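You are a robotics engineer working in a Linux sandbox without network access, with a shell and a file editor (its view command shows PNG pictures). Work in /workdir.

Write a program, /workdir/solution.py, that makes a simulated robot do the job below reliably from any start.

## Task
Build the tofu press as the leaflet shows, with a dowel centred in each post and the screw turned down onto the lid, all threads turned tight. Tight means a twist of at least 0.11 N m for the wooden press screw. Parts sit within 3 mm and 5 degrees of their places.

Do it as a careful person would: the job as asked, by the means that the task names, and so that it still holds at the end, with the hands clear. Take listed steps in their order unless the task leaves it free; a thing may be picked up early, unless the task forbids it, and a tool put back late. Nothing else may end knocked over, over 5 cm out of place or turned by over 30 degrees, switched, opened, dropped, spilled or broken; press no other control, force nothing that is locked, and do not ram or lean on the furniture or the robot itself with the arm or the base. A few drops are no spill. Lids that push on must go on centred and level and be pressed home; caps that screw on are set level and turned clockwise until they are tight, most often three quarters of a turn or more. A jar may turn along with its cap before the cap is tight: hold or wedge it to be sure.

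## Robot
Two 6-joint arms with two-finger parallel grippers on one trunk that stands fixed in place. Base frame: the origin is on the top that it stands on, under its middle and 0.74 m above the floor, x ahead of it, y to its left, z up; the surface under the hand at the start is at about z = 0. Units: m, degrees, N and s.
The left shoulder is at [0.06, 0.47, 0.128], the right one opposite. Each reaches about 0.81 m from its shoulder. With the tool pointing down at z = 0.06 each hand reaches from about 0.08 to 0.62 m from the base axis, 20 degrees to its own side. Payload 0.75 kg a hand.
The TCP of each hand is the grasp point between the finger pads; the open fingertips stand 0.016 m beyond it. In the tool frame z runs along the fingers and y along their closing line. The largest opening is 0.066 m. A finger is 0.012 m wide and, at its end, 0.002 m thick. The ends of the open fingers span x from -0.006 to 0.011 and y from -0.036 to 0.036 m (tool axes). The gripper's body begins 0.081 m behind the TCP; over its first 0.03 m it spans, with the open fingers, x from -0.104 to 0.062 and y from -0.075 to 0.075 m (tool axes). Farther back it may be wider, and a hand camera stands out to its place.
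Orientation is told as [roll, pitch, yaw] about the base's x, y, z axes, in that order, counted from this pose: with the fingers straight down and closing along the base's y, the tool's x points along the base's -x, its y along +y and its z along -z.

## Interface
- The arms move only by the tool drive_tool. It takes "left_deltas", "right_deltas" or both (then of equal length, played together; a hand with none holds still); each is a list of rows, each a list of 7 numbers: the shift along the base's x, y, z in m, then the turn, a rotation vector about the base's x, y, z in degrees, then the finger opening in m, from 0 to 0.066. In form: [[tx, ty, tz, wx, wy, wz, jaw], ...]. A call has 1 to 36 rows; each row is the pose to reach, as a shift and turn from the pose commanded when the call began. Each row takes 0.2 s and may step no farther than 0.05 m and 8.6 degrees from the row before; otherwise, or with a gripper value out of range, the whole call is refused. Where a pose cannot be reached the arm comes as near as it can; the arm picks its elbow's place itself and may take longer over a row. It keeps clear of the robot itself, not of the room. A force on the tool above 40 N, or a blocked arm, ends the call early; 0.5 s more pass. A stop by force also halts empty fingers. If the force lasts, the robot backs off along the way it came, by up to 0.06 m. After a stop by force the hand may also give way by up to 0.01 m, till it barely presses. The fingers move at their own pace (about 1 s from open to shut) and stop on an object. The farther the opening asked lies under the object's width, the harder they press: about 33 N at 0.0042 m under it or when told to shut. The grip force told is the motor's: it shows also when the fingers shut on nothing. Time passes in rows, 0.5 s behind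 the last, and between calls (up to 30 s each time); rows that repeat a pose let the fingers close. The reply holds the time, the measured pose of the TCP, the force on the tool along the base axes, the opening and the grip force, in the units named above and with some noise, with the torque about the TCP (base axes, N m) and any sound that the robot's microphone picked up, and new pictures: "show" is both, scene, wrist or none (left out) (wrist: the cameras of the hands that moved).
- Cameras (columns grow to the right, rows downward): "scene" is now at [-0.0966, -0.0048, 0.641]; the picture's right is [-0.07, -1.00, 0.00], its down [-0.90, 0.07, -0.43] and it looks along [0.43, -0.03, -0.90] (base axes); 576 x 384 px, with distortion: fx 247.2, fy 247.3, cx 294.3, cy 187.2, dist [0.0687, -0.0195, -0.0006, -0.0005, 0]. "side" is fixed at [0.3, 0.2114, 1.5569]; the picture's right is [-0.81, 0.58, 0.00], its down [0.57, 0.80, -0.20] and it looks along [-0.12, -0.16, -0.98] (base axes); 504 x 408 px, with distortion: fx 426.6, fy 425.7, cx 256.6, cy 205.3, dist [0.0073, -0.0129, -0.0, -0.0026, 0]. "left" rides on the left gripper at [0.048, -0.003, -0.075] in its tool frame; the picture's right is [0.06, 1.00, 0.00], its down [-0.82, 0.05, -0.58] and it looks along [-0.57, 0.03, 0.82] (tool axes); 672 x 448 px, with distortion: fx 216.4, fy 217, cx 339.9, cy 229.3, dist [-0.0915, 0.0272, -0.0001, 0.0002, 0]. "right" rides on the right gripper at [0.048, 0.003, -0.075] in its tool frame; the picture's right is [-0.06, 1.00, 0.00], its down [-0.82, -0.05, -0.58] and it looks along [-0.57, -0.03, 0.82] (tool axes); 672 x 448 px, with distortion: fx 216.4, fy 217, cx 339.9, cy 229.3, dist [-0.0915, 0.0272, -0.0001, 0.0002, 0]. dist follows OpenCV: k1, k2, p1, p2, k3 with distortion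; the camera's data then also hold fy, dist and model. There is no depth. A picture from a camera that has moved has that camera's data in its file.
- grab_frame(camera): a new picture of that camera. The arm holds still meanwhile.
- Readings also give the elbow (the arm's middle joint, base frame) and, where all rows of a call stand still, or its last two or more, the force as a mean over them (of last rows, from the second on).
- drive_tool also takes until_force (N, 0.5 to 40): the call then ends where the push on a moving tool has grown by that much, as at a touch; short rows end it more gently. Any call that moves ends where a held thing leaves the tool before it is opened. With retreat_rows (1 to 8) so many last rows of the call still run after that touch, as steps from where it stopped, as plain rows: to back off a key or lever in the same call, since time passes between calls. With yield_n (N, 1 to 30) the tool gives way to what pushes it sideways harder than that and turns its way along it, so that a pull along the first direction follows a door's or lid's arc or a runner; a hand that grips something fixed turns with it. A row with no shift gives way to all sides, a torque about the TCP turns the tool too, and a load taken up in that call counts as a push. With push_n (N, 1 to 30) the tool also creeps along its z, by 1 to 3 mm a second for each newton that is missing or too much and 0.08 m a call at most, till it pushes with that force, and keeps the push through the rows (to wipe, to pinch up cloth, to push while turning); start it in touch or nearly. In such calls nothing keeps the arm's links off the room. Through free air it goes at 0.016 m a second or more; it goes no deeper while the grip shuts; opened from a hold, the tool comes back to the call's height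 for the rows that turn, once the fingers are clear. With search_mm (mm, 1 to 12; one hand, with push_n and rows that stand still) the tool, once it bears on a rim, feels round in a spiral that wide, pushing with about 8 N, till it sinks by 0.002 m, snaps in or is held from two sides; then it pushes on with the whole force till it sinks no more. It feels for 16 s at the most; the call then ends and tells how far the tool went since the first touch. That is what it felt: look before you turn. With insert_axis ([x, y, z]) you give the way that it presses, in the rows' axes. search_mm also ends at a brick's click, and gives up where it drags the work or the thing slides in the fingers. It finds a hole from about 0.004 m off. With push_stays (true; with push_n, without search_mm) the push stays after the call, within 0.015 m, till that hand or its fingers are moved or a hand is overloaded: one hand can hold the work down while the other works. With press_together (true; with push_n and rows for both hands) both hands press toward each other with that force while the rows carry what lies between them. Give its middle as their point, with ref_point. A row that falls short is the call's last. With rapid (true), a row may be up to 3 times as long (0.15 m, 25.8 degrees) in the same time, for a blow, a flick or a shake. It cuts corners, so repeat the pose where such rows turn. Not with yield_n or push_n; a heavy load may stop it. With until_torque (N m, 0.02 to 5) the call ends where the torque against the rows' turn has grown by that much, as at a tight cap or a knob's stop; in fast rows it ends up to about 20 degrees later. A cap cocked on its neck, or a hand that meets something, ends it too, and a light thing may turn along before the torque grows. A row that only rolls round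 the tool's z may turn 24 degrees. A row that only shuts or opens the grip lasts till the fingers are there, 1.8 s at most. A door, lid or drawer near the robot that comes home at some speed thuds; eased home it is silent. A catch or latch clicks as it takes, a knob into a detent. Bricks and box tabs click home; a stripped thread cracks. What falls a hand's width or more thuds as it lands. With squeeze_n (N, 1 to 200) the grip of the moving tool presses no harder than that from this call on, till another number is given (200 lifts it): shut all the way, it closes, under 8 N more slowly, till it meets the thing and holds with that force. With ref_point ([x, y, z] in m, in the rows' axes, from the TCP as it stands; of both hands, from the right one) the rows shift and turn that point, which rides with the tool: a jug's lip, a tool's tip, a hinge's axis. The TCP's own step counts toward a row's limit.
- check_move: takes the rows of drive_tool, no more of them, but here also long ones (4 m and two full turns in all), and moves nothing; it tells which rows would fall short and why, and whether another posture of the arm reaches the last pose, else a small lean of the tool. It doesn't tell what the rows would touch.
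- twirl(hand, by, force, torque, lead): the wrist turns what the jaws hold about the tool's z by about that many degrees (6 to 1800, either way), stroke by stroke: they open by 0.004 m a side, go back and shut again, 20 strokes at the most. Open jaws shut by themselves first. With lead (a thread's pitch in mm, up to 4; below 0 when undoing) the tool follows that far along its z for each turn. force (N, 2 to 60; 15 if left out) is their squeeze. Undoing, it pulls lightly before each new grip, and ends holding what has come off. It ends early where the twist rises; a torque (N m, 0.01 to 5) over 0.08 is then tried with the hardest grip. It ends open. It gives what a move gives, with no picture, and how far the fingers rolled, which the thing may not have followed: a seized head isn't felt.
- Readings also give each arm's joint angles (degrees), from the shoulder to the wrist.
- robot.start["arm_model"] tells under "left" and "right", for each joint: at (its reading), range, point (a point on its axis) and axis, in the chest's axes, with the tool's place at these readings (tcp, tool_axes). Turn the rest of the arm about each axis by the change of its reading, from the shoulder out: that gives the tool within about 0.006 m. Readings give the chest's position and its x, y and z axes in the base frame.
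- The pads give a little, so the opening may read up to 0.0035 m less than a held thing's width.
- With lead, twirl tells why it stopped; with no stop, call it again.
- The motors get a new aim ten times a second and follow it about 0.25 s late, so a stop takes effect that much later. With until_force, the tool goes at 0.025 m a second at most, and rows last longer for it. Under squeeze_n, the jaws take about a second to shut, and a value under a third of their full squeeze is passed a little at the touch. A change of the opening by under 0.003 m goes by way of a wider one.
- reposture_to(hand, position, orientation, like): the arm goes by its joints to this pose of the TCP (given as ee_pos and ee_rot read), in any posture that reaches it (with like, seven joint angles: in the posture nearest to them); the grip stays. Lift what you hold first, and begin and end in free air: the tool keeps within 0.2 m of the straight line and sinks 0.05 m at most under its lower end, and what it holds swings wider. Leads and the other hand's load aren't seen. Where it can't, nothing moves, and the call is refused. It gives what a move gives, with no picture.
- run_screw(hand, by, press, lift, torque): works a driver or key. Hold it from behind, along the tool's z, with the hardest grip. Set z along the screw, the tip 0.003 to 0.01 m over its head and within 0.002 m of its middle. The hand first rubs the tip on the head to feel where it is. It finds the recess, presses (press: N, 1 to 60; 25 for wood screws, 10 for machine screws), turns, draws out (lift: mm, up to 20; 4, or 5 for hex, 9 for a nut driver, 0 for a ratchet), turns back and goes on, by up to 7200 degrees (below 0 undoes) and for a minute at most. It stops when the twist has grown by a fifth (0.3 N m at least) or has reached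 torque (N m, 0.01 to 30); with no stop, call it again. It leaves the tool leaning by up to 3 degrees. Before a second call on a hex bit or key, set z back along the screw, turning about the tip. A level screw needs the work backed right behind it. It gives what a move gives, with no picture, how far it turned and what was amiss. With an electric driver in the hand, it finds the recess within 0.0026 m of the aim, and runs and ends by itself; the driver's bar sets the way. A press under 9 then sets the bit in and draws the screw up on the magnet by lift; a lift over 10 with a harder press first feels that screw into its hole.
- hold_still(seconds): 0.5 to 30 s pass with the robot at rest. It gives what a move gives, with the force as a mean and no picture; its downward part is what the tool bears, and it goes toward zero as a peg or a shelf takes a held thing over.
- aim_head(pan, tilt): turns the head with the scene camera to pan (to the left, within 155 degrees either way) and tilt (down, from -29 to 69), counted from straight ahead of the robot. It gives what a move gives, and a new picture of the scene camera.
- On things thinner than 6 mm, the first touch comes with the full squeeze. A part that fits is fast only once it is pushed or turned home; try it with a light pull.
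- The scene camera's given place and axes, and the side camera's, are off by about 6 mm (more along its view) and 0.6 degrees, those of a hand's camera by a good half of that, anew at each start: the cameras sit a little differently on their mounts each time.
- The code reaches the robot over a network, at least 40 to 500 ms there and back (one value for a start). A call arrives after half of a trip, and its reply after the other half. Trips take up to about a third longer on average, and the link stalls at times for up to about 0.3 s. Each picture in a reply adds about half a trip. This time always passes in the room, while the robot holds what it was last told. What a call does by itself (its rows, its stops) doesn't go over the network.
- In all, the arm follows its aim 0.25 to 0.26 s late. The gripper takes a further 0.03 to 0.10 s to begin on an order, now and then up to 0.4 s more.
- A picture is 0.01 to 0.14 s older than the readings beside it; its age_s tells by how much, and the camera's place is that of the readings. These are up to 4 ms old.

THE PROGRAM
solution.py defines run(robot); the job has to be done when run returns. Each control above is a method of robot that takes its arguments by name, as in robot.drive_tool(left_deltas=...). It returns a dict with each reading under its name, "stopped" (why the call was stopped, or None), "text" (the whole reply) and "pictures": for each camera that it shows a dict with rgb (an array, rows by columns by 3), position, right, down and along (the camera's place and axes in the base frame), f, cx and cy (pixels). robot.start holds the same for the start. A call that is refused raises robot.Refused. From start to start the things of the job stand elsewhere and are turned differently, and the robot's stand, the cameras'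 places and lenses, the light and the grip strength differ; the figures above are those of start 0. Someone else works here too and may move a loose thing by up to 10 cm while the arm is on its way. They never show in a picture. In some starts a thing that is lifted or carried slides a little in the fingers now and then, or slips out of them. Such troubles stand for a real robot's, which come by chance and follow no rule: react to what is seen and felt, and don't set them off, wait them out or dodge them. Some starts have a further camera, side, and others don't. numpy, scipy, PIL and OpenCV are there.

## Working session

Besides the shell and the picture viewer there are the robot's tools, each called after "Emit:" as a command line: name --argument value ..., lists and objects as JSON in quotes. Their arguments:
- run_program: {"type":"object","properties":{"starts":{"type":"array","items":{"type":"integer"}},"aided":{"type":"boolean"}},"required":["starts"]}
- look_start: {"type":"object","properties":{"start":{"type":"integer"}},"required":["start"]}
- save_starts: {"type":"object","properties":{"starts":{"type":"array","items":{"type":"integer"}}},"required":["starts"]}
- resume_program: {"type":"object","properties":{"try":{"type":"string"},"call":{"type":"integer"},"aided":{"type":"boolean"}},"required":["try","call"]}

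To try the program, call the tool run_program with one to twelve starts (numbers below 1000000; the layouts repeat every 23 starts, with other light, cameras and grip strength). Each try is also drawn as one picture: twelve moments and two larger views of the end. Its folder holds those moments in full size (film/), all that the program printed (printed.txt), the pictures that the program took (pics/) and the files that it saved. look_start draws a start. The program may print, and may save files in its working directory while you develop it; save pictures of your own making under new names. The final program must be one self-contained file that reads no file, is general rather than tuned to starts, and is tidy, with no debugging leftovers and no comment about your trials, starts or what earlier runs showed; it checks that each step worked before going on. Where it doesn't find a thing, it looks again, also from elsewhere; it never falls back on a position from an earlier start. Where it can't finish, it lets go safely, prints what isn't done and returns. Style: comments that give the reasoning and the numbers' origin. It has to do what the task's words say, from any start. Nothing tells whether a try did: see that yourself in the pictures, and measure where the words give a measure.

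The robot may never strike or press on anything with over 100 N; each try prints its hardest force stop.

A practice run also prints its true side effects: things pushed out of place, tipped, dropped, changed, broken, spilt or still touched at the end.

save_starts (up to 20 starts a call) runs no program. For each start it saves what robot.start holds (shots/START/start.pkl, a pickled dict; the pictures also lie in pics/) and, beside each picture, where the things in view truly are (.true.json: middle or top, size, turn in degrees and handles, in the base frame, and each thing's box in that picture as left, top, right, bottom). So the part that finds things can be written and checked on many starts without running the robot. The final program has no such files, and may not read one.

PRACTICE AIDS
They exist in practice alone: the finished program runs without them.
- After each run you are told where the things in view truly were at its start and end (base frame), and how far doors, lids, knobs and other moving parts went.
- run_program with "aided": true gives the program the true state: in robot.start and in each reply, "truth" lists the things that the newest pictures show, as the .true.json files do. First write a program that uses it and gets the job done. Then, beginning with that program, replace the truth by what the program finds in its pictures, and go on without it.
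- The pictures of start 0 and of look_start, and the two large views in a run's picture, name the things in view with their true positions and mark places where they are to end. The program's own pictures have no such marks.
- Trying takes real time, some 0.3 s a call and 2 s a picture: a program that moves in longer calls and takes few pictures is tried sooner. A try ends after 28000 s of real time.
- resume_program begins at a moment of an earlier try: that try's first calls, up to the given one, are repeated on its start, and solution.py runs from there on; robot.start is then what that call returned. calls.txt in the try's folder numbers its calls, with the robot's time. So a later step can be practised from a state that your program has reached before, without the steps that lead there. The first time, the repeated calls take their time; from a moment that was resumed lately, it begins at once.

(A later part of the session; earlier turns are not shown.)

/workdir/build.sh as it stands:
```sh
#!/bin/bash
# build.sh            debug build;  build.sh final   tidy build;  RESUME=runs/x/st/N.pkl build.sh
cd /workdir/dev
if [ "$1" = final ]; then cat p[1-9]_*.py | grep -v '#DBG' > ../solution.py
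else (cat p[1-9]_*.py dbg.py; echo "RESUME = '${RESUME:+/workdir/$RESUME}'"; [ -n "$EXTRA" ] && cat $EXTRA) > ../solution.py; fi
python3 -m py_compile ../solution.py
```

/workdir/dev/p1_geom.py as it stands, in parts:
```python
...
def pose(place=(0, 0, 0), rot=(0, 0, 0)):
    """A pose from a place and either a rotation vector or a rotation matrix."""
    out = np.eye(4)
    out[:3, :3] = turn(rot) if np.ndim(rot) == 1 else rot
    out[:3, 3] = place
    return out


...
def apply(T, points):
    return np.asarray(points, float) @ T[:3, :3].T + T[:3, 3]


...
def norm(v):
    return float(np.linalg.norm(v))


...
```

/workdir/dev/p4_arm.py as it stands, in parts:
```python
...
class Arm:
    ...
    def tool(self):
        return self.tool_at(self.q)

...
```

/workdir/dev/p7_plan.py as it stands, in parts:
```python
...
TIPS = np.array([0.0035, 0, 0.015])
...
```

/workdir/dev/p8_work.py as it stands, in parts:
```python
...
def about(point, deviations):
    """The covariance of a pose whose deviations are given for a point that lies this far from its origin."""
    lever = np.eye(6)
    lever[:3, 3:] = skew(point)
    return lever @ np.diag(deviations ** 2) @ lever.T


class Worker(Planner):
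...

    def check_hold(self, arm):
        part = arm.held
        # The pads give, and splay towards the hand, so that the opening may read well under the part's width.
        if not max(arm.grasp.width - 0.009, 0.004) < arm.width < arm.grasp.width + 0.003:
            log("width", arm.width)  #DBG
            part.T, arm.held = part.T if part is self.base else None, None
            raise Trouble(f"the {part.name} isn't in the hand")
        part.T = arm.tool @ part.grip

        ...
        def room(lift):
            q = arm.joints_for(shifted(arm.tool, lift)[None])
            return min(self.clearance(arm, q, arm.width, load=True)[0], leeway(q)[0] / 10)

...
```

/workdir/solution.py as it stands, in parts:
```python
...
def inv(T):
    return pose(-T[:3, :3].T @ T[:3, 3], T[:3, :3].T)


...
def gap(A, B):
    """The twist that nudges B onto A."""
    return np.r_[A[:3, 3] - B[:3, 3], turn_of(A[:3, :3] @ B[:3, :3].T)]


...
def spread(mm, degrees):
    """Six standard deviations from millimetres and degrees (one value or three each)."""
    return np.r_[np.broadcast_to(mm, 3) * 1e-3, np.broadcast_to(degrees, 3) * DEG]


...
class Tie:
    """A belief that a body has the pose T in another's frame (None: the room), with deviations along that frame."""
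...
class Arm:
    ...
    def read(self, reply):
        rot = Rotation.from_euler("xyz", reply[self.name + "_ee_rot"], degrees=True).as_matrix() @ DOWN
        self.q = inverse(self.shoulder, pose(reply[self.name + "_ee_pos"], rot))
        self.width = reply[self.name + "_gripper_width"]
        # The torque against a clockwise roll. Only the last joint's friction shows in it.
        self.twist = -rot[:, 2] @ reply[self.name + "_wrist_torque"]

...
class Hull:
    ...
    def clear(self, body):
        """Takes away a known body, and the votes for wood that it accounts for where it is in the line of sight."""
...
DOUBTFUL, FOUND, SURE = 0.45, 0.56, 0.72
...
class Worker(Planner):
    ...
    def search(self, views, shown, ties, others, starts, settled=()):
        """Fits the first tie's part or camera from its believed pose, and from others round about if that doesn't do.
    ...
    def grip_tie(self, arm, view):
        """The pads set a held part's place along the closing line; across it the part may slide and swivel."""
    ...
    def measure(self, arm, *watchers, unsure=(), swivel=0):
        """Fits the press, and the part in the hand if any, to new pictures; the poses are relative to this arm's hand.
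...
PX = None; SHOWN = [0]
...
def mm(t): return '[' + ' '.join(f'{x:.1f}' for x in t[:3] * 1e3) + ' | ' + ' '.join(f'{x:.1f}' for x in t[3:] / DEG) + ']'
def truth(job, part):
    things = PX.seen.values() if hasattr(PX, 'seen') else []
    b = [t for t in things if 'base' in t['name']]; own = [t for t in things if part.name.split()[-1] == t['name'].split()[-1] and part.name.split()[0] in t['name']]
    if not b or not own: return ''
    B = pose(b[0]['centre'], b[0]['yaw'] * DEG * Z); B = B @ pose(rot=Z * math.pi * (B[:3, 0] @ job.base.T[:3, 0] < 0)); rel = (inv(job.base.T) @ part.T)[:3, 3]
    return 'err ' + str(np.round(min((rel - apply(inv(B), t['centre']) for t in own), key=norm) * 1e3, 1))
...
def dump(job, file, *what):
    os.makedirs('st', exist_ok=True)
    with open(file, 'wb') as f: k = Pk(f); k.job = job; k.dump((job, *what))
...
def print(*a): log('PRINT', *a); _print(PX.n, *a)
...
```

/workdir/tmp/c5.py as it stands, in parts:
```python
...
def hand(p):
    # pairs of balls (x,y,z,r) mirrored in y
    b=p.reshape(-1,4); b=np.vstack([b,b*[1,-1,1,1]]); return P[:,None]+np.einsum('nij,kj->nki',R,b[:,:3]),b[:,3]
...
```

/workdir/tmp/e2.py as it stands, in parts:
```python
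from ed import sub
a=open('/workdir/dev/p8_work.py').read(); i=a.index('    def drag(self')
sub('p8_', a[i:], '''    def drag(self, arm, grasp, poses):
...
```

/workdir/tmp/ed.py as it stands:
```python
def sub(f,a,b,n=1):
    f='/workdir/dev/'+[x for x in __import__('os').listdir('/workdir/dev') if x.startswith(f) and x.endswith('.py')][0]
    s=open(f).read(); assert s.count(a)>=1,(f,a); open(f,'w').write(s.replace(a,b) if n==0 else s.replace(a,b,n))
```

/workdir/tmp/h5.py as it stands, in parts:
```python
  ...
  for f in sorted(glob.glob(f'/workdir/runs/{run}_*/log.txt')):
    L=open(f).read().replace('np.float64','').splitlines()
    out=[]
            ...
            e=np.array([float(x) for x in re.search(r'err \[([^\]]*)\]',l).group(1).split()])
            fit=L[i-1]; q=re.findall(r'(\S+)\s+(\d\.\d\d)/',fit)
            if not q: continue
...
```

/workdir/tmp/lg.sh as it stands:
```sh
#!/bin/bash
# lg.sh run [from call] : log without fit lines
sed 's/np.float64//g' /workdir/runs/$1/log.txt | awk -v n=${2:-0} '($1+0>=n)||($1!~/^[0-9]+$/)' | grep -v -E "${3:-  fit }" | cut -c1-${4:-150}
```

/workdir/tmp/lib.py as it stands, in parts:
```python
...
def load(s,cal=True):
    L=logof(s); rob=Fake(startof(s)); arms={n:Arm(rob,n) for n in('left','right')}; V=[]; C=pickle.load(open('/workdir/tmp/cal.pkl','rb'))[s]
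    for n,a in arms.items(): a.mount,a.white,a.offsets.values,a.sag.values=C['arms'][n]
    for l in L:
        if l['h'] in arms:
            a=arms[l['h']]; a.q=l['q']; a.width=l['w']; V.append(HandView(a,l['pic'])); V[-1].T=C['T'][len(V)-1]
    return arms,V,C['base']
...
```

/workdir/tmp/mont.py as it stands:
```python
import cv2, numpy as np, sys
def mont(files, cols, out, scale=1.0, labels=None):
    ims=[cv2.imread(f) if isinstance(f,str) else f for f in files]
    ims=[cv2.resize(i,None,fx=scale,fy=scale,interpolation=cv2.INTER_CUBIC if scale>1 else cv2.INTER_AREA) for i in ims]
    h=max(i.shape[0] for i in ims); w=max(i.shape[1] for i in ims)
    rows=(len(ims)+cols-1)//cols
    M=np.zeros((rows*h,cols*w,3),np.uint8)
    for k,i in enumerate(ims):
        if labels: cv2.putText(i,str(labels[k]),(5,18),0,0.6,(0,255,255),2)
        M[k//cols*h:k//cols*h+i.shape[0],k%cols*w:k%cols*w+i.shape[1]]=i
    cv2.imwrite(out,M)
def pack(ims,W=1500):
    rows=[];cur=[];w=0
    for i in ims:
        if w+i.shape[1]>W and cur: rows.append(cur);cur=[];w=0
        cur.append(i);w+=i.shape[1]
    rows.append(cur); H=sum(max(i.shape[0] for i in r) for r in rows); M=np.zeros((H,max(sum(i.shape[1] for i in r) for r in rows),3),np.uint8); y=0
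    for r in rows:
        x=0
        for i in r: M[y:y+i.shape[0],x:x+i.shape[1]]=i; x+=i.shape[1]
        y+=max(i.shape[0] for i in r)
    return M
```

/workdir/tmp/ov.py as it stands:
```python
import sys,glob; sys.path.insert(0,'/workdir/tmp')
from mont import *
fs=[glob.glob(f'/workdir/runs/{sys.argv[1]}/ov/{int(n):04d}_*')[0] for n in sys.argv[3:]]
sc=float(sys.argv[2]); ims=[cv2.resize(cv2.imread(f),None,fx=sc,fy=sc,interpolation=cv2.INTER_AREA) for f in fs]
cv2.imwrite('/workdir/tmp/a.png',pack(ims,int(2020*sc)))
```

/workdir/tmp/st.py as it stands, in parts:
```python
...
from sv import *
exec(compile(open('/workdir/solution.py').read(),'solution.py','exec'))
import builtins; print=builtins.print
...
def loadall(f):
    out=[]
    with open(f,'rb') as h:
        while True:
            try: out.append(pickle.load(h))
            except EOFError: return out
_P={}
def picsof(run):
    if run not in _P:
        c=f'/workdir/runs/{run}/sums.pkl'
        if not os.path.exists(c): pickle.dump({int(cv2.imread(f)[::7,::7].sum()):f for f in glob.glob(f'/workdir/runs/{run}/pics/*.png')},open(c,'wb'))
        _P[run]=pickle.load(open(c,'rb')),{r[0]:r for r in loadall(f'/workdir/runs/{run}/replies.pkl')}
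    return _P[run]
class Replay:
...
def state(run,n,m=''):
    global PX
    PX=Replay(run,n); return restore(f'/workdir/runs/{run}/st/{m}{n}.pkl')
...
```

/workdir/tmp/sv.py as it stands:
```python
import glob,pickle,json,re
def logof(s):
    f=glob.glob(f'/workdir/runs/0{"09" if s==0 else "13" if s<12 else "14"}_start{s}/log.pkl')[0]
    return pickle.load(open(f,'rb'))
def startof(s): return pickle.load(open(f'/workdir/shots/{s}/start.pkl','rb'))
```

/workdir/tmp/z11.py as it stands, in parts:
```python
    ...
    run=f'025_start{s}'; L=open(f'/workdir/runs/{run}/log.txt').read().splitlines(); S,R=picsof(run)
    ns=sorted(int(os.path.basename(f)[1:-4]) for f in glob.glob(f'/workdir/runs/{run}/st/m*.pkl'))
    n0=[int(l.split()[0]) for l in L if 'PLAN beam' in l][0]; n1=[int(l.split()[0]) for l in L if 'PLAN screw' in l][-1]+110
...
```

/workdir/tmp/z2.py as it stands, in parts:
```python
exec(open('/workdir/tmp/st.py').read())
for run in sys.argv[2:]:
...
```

```bash
cd /workdir/tmp && cp -r ../dev ../dev_bak_032 && ./lg.sh 031_start115 340 'xxxx' 170 2>&1 | head -34; python3 ov.py 031_start115 0.6 352 363 2>&1 | tail -3; ls ../runs/031_start115/st | grep -E '^m3[4-6]'
```

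```text
340 614s spot post 0.85 [-1.2 0.1 -0.2 | 0.5 -0.1 -0.9]
342 616s spot post 0.87 [-0.1 0.0 0.0 | -0.1 -0.0 0.1]
343 618s at grasp post [-0.0 0.2 -0.2 | -0.2 0.2 0.0]
346 622s grip post 0.35 [-0.0 0.0 0.0 | 0.0 -0.0 -0.0] 0.026
348 632s MARK carried
350 642s watch 90 0.28 [ -72.67   -8.95  146.16 -144.24   22.9    45.33]
352 642s   fit watcher 0.88 0 [-0.1 -1.8 1.1 | -0.4 -0.2 0.4]
352 642s   fit held 0.37 15 [-0.0 0.0 -0.0 | -0.0 -0.0 -0.0]
352 642s   fit own 0.66 6 [-1.0 -1.2 -2.4 | 0.7 -0.4 -0.0]
352 642s   fit base 0.86/87+270 long  0.89/30+60 long  0.90/113+135 short 0.88/104+126 short 0.83/14+77 lid 0.75/73+46 post 0.73/0+36 post 0.45/150+168
352 642s   off [-0.6 -0.2 7.5 | -0.8 -0.5 0.3] 45.8 err [-0.   2.  13.7] 0.026
356 648s   fit watcher 0.9 0 [-0.4 -2.1 1.0 | -0.2 -0.0 0.5]
356 648s   fit held 0.42 15 [0.0 0.0 0.0 | -0.0 -0.0 0.0]
356 648s   fit own 0.73 0 [0.0 -0.7 0.3 | -0.2 -0.2 0.0]
356 648s   fit base 0.86/86+275 long  0.88/23+55 long  0.89/118+135 short 0.87/107+130 short 0.85/14+77 lid 0.78/73+43 post 0.72/0+35 post 0.47/150+170
356 648s   off [-0.4 -1.2 7.3 | -0.4 -0.4 -0.0] 45.8 err [-0.2  2.  13.5] 0.026
357 651s    home [6.7 -3.2 -7.3 | -1.2 -0.4 -0.3]
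358 652s    home [5.9 -3.2 -7.2 | -1.2 -0.4 -0.4]
359 654s    home [5.4 -2.2 -7.0 | -0.9 -0.2 -0.5]
360 655s    home [4.0 -3.6 -7.0 | -1.3 -0.2 0.1]
363 657s   fit watcher 0.9 0 [-1.1 -0.4 0.6 | 0.1 0.0 0.4]
363 657s   fit held 0.4 15 [-0.0 0.0 0.0 | -0.0 -0.0 -0.0]
363 657s   fit own 0.73 0 [-0.6 0.3 1.0 | -0.2 -0.1 -0.0]
363 657s   fit base 0.83/72+242 long  0.87/16+52 long  0.81/111+135 short 0.90/104+122 short 0.88/14+77 lid 0.78/77+40 post 0.69/0+30 post 0.51/147+177
363 657s   off [-4.0 -3.6 7.2 | -0.5 -3.6 1.7] 41.8 err [-0.5  2.2 12.4] 0.0257
363 657s    sway 1
367 665s   fit watcher 0.91 0 [-0.6 0.2 0.3 | 0.1 0.1 0.4]
367 665s   fit held 0.58 13 [6.4 -1.2 10.4 | 2.3 -0.5 0.6]
367 665s   fit own 0.83 0 [0.3 0.6 2.2 | -0.3 0.3 -0.0]
367 665s   fit base 0.88/58+225 long  0.88/26+60 long  0.83/113+135 short 0.89/106+124 short 0.86/14+77 lid 0.81/88+39 post 0.72/0+30 post 0.77/128+230
367 665s   off [-1.4 0.1 -5.8 | -0.5 -1.2 0.6] 32.1 err [-0.5  0.4  0.4] 0.0259
367 665s    sway 1.6
371 673s   fit watcher 0.91 0 [0.5 1.4 0.1 | 0.0 0.2 0.2]
371 673s   fit held 0.7 2 [-0.3 -0.0 -0.0 | 0.1 -0.0 0.2]
m341.pkl
m345.pkl
m350.pkl
m354.pkl
m361.pkl
m365.pkl
m369.pkl
```

View /workdir/tmp/a.png

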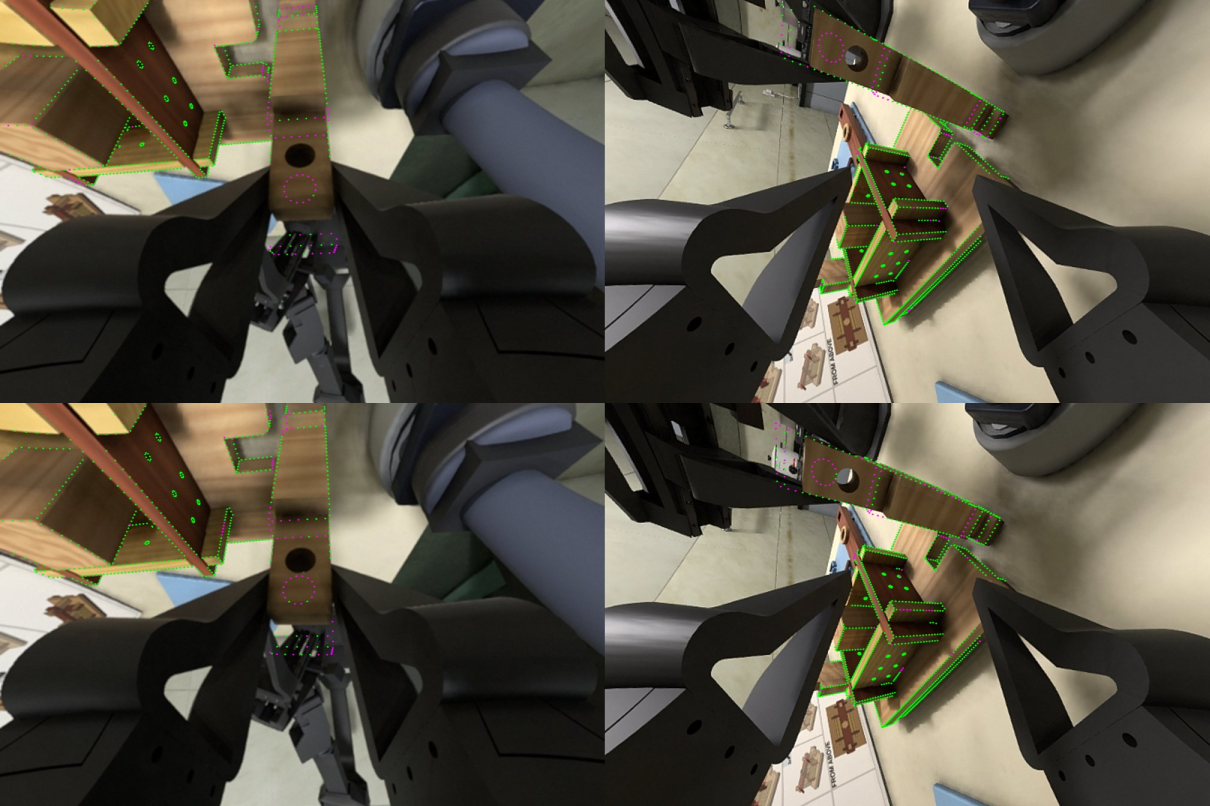

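```bash
cd /workdir/tmp && cp ../solution.py old_solution.py && cat > e9.py <<'EOF'
from ed import sub
sub('p8_', '''    def grip_tie(self, arm, view):
''','''    def grip_tie(self, arm, view, play=3):
''')
sub('p8_', '''spread((3, 0.5, 3), (1, 3, 0.8)))
        return Tie(part, view, to_camera @ believed, axes @ doubt @ axes.T)
''','''spread((play, 0.5, play), (1, play, 0.8)))
        return Tie(part, view, to_camera @ believed, axes @ doubt @ axes.T)

    def find_held(self, arm, views, others):
        """Finds the held part in pictures of which the first is its own hand's, and notes how it lies in that hand.

        Where it fits poorly it may have slid far, so it is then looked for in three times as wide a range.
        """
        part, own = arm.held, views[0]
        quality = self.search(views, [part], [self.grip_tie(arm, own)], others, 16)
        near, self.q1 = part.T, quality  #DBG
        near = part.T
        if quality < SURE - 0.12:
            if self.search(views, [part], [self.grip_tie(arm, own, 9)], others, 32) < max(quality + 0.1, FOUND):
                part.T = near
            else:
                part.grip = arm.mount @ inv(own.T) @ part.T
                log("  SLID", round(quality, 2), round(self.best, 2), mm(gap(part.T, near)))  #DBG
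''')
sub('p8_', '''        self.search([view], [part], [self.grip_tie(arm, view)], [], 16)
''','''        self.find_held(arm, [view], [])
''')
sub('p8_', '''        back = arm.tool @ arm.mount @ inv(own.T)
''','''        if held:
            self.find_held(arm, views, [*press, *unsure])
            grips = [self.grip_tie(arm, own)]
        back = arm.tool @ arm.mount @ inv(own.T)
''')
EOF
python3 e9.py && cd .. && ./build.sh && cd tmp && cat > h6.py <<'EOF'
# replay measures with held parts; usage: h6.py solutionfile out.pkl part nparts
import sys,glob,re,os
src=open('/workdir/tmp/st.py').read().replace("/workdir/solution.py",sys.argv[1]); exec(src)
LOG=[]
def log(*a): LOG.append(' '.join(map(str,a)))
def show(*a): pass
rng=np.random.default_rng(0); cases=[]
for f in sorted(glob.glob('/workdir/runs/03[01]_*/log.txt')+glob.glob('/workdir/runs/029_*/log.txt')):
    run=f.split('/')[-2]; L=open(f).read().replace('np.float64','').splitlines()
    ms=sorted(int(os.path.basename(x)[1:-4]) for x in glob.glob(f'/workdir/runs/{run}/st/m*.pkl'))
    for i,l in enumerate(L):
        if '  off [' in l and 'err' in l:
            q=re.findall(r'(\S+)\s+(\d\.\d\d)/',L[i-1])
            if q and (float(q[-1][1])<0.62 or rng.random()<0.04):
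                n=int(l.split()[0]); m=max(x for x in ms if x<n); cases.append((run,m,n))
print(len(cases)); out={}
for run,m,n in cases[int(sys.argv[3])::int(sys.argv[4])]:
    LOG.clear(); t0=time.process_time()
    try:
        J,name,a=state(run,m,'m'); J.measure(*a)
    except Exception as e:
        out[run,m]=('exc',repr(e)[:60]); continue
    R=picsof(run)[1]; seen={}
    for k in range(max(1,n-40),n+1):
        o=R[k][3] if k in R else {}
        if o.get('truth'): seen={**{k:t for k,t in seen.items() if k[0] not in [x['name'] for x in o['truth']]},**{(t['name'],i):t for i,t in enumerate(o['truth'])}}
    PX.seen=seen; part=a[0].held
    e=truth(J,part); e=np.array([float(x) for x in e[5:-1].split()]) if e else np.zeros(3)
    out[run,m]=(part.name,e,[x for x in LOG if x.startswith('  fit base')][-1].split()[-1],[x for x in LOG if 'SLID' in x],time.process_time()-t0)
    if len(_P)>1: _P.pop(next(iter(_P)))
pickle.dump(out,open(sys.argv[2],'wb'))
EOF
(timeout 570 python3 h6.py /workdir/tmp/old_solution.py o_old.pkl 0 1 2>&1 | tail -3 | cut -c1-200) & (timeout 570 python3 h6.py /workdir/solution.py o_new.pkl 0 1 2>&1 | tail -3 | cut -c1-200); wait
```

```text
206
206
```

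```bash
cd /workdir/tmp && ls -la o_old.pkl o_new.pkl && cat > h7.py <<'EOF'
import pickle,sys,numpy as np
a,b=(pickle.load(open(f,'rb')) for f in sys.argv[1:3])
ea,eb=[],[]
for k in a:
    x,y=a[k],b[k]
    if x[0]=='exc' or y[0]=='exc':
        if x[0]!=y[0]: print(k,x[:2],y[:2])
        continue
    u,v=np.linalg.norm(x[1]),np.linalg.norm(y[1]); ea.append(u); eb.append(v)
    if abs(u-v)>1.0 or y[3]: print(k[0][2:],k[1],x[0][:5],f'{u:.1f}->{v:.1f}',x[2][:4],y[2][:4],*[s[2:60] for s in y[3]])
print(len(ea),np.mean(ea).round(2),np.mean(eb).round(2),'>3:',(np.array(ea)>3).sum(),(np.array(eb)>3).sum(),'cpu',*(np.mean([v[4] for v in d.values() if len(v)>4]).round(2) for d in (a,b)), 'exc',sum(v[0]=='exc' for v in b.values()))
EOF
python3 h7.py o_old.pkl o_new.pkl 2>&1 | tail -60 | cut -c1-160
```

```text
-rw-r--r-- 1 agent agent 20810 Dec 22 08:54 o_new.pkl
-rw-r--r-- 1 agent agent 20709 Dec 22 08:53 o_old.pkl
9_start27 508 dowel 6.4->1.3 0.58 0.74
9_start27 553 dowel 6.0->1.5 0.46 0.70
9_start27 647 dowel 7.9->1.8 0.60 0.82
9_start27 707 screw 3.6->1.9 0.57 0.76
9_start27 714 screw 4.6->2.8 0.60 0.77
9_start47 521 dowel 1.6->2.9 0.43 0.44
9_start47 543 dowel 3.6->1.2 0.37 0.75
9_start50 624 dowel 4.1->0.9 0.55 0.69
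9_start51 576 dowel 5.2->1.5 0.58 0.66
9_start51 606 dowel 1.9->0.7 0.55 0.60
9_start51 944 dowel 5.4->1.4 0.36 0.62
9_start51 947 dowel 4.9->0.6 0.37 0.63
9_start52 1101 dowel 6.4->1.3 0.33 0.58
9_start52 1104 dowel 11.2->1.4 0.40 0.56
9_start52 1110 dowel 15.7->3.2 0.51 0.61
9_start52 1122 dowel 13.9->18.6 0.52 0.49
9_start52 1168 dowel 4.2->1.4 0.28 0.59
9_start68 880 dowel 4.6->1.2 0.60 0.76
9_start68 915 dowel 2.6->0.8 0.54 0.66
0_start105 678 dowel 3.4->2.0 0.42 0.44
0_start106 781 dowel 1.8->0.7 0.52 0.60
1_start108 452 dowel 1.4->4.4 0.56 0.61
1_start110 177 short 4.3->0.9 0.45 0.92
1_start110 181 short 3.7->0.7 0.48 0.89
1_start110 406 short 3.0->0.5 0.45 0.89
1_start110 765 dowel 1.4->3.5 0.58 0.63
1_start112 812 dowel 3.4->0.7 0.49 0.61
1_start112 815 dowel 4.5->0.9 0.45 0.54
1_start112 820 dowel 4.1->1.5 0.44 0.55
1_start112 838 dowel 5.7->1.4 0.53 0.70
1_start112 841 dowel 6.6->1.5 0.43 0.72
1_start112 853 dowel 4.8->1.8 0.57 0.50
1_start114 614 dowel 8.9->1.0 0.51 0.64 SLID 0.5 0.61 [0.9 1.7 2.0 | 2.0 0.5 0.9]
1_start114 617 dowel 7.2->5.3 0.49 0.62
1_start114 623 dowel 7.2->3.6 0.49 0.59
1_start114 629 dowel 8.0->4.9 0.51 0.53
1_start114 635 dowel 7.9->6.2 0.53 0.61
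1_start114 651 dowel 4.0->2.0 0.46 0.65 SLID 0.53 0.66 [-0.0 0.1 0.1 | 0.3 0.0 -0.1]
1_start114 654 dowel 0.9->2.1 0.55 0.70
1_start114 662 dowel 0.4->2.3 0.60 0.59
1_start114 746 dowel 3.6->1.4 0.46 0.70
1_start115 350 post 13.8->7.4 0.45 0.53
1_start115 354 post 13.6->7.4 0.47 0.55
206 2.49 1.86 >3: 43 18 cpu 1.56 1.92 exc 0
```

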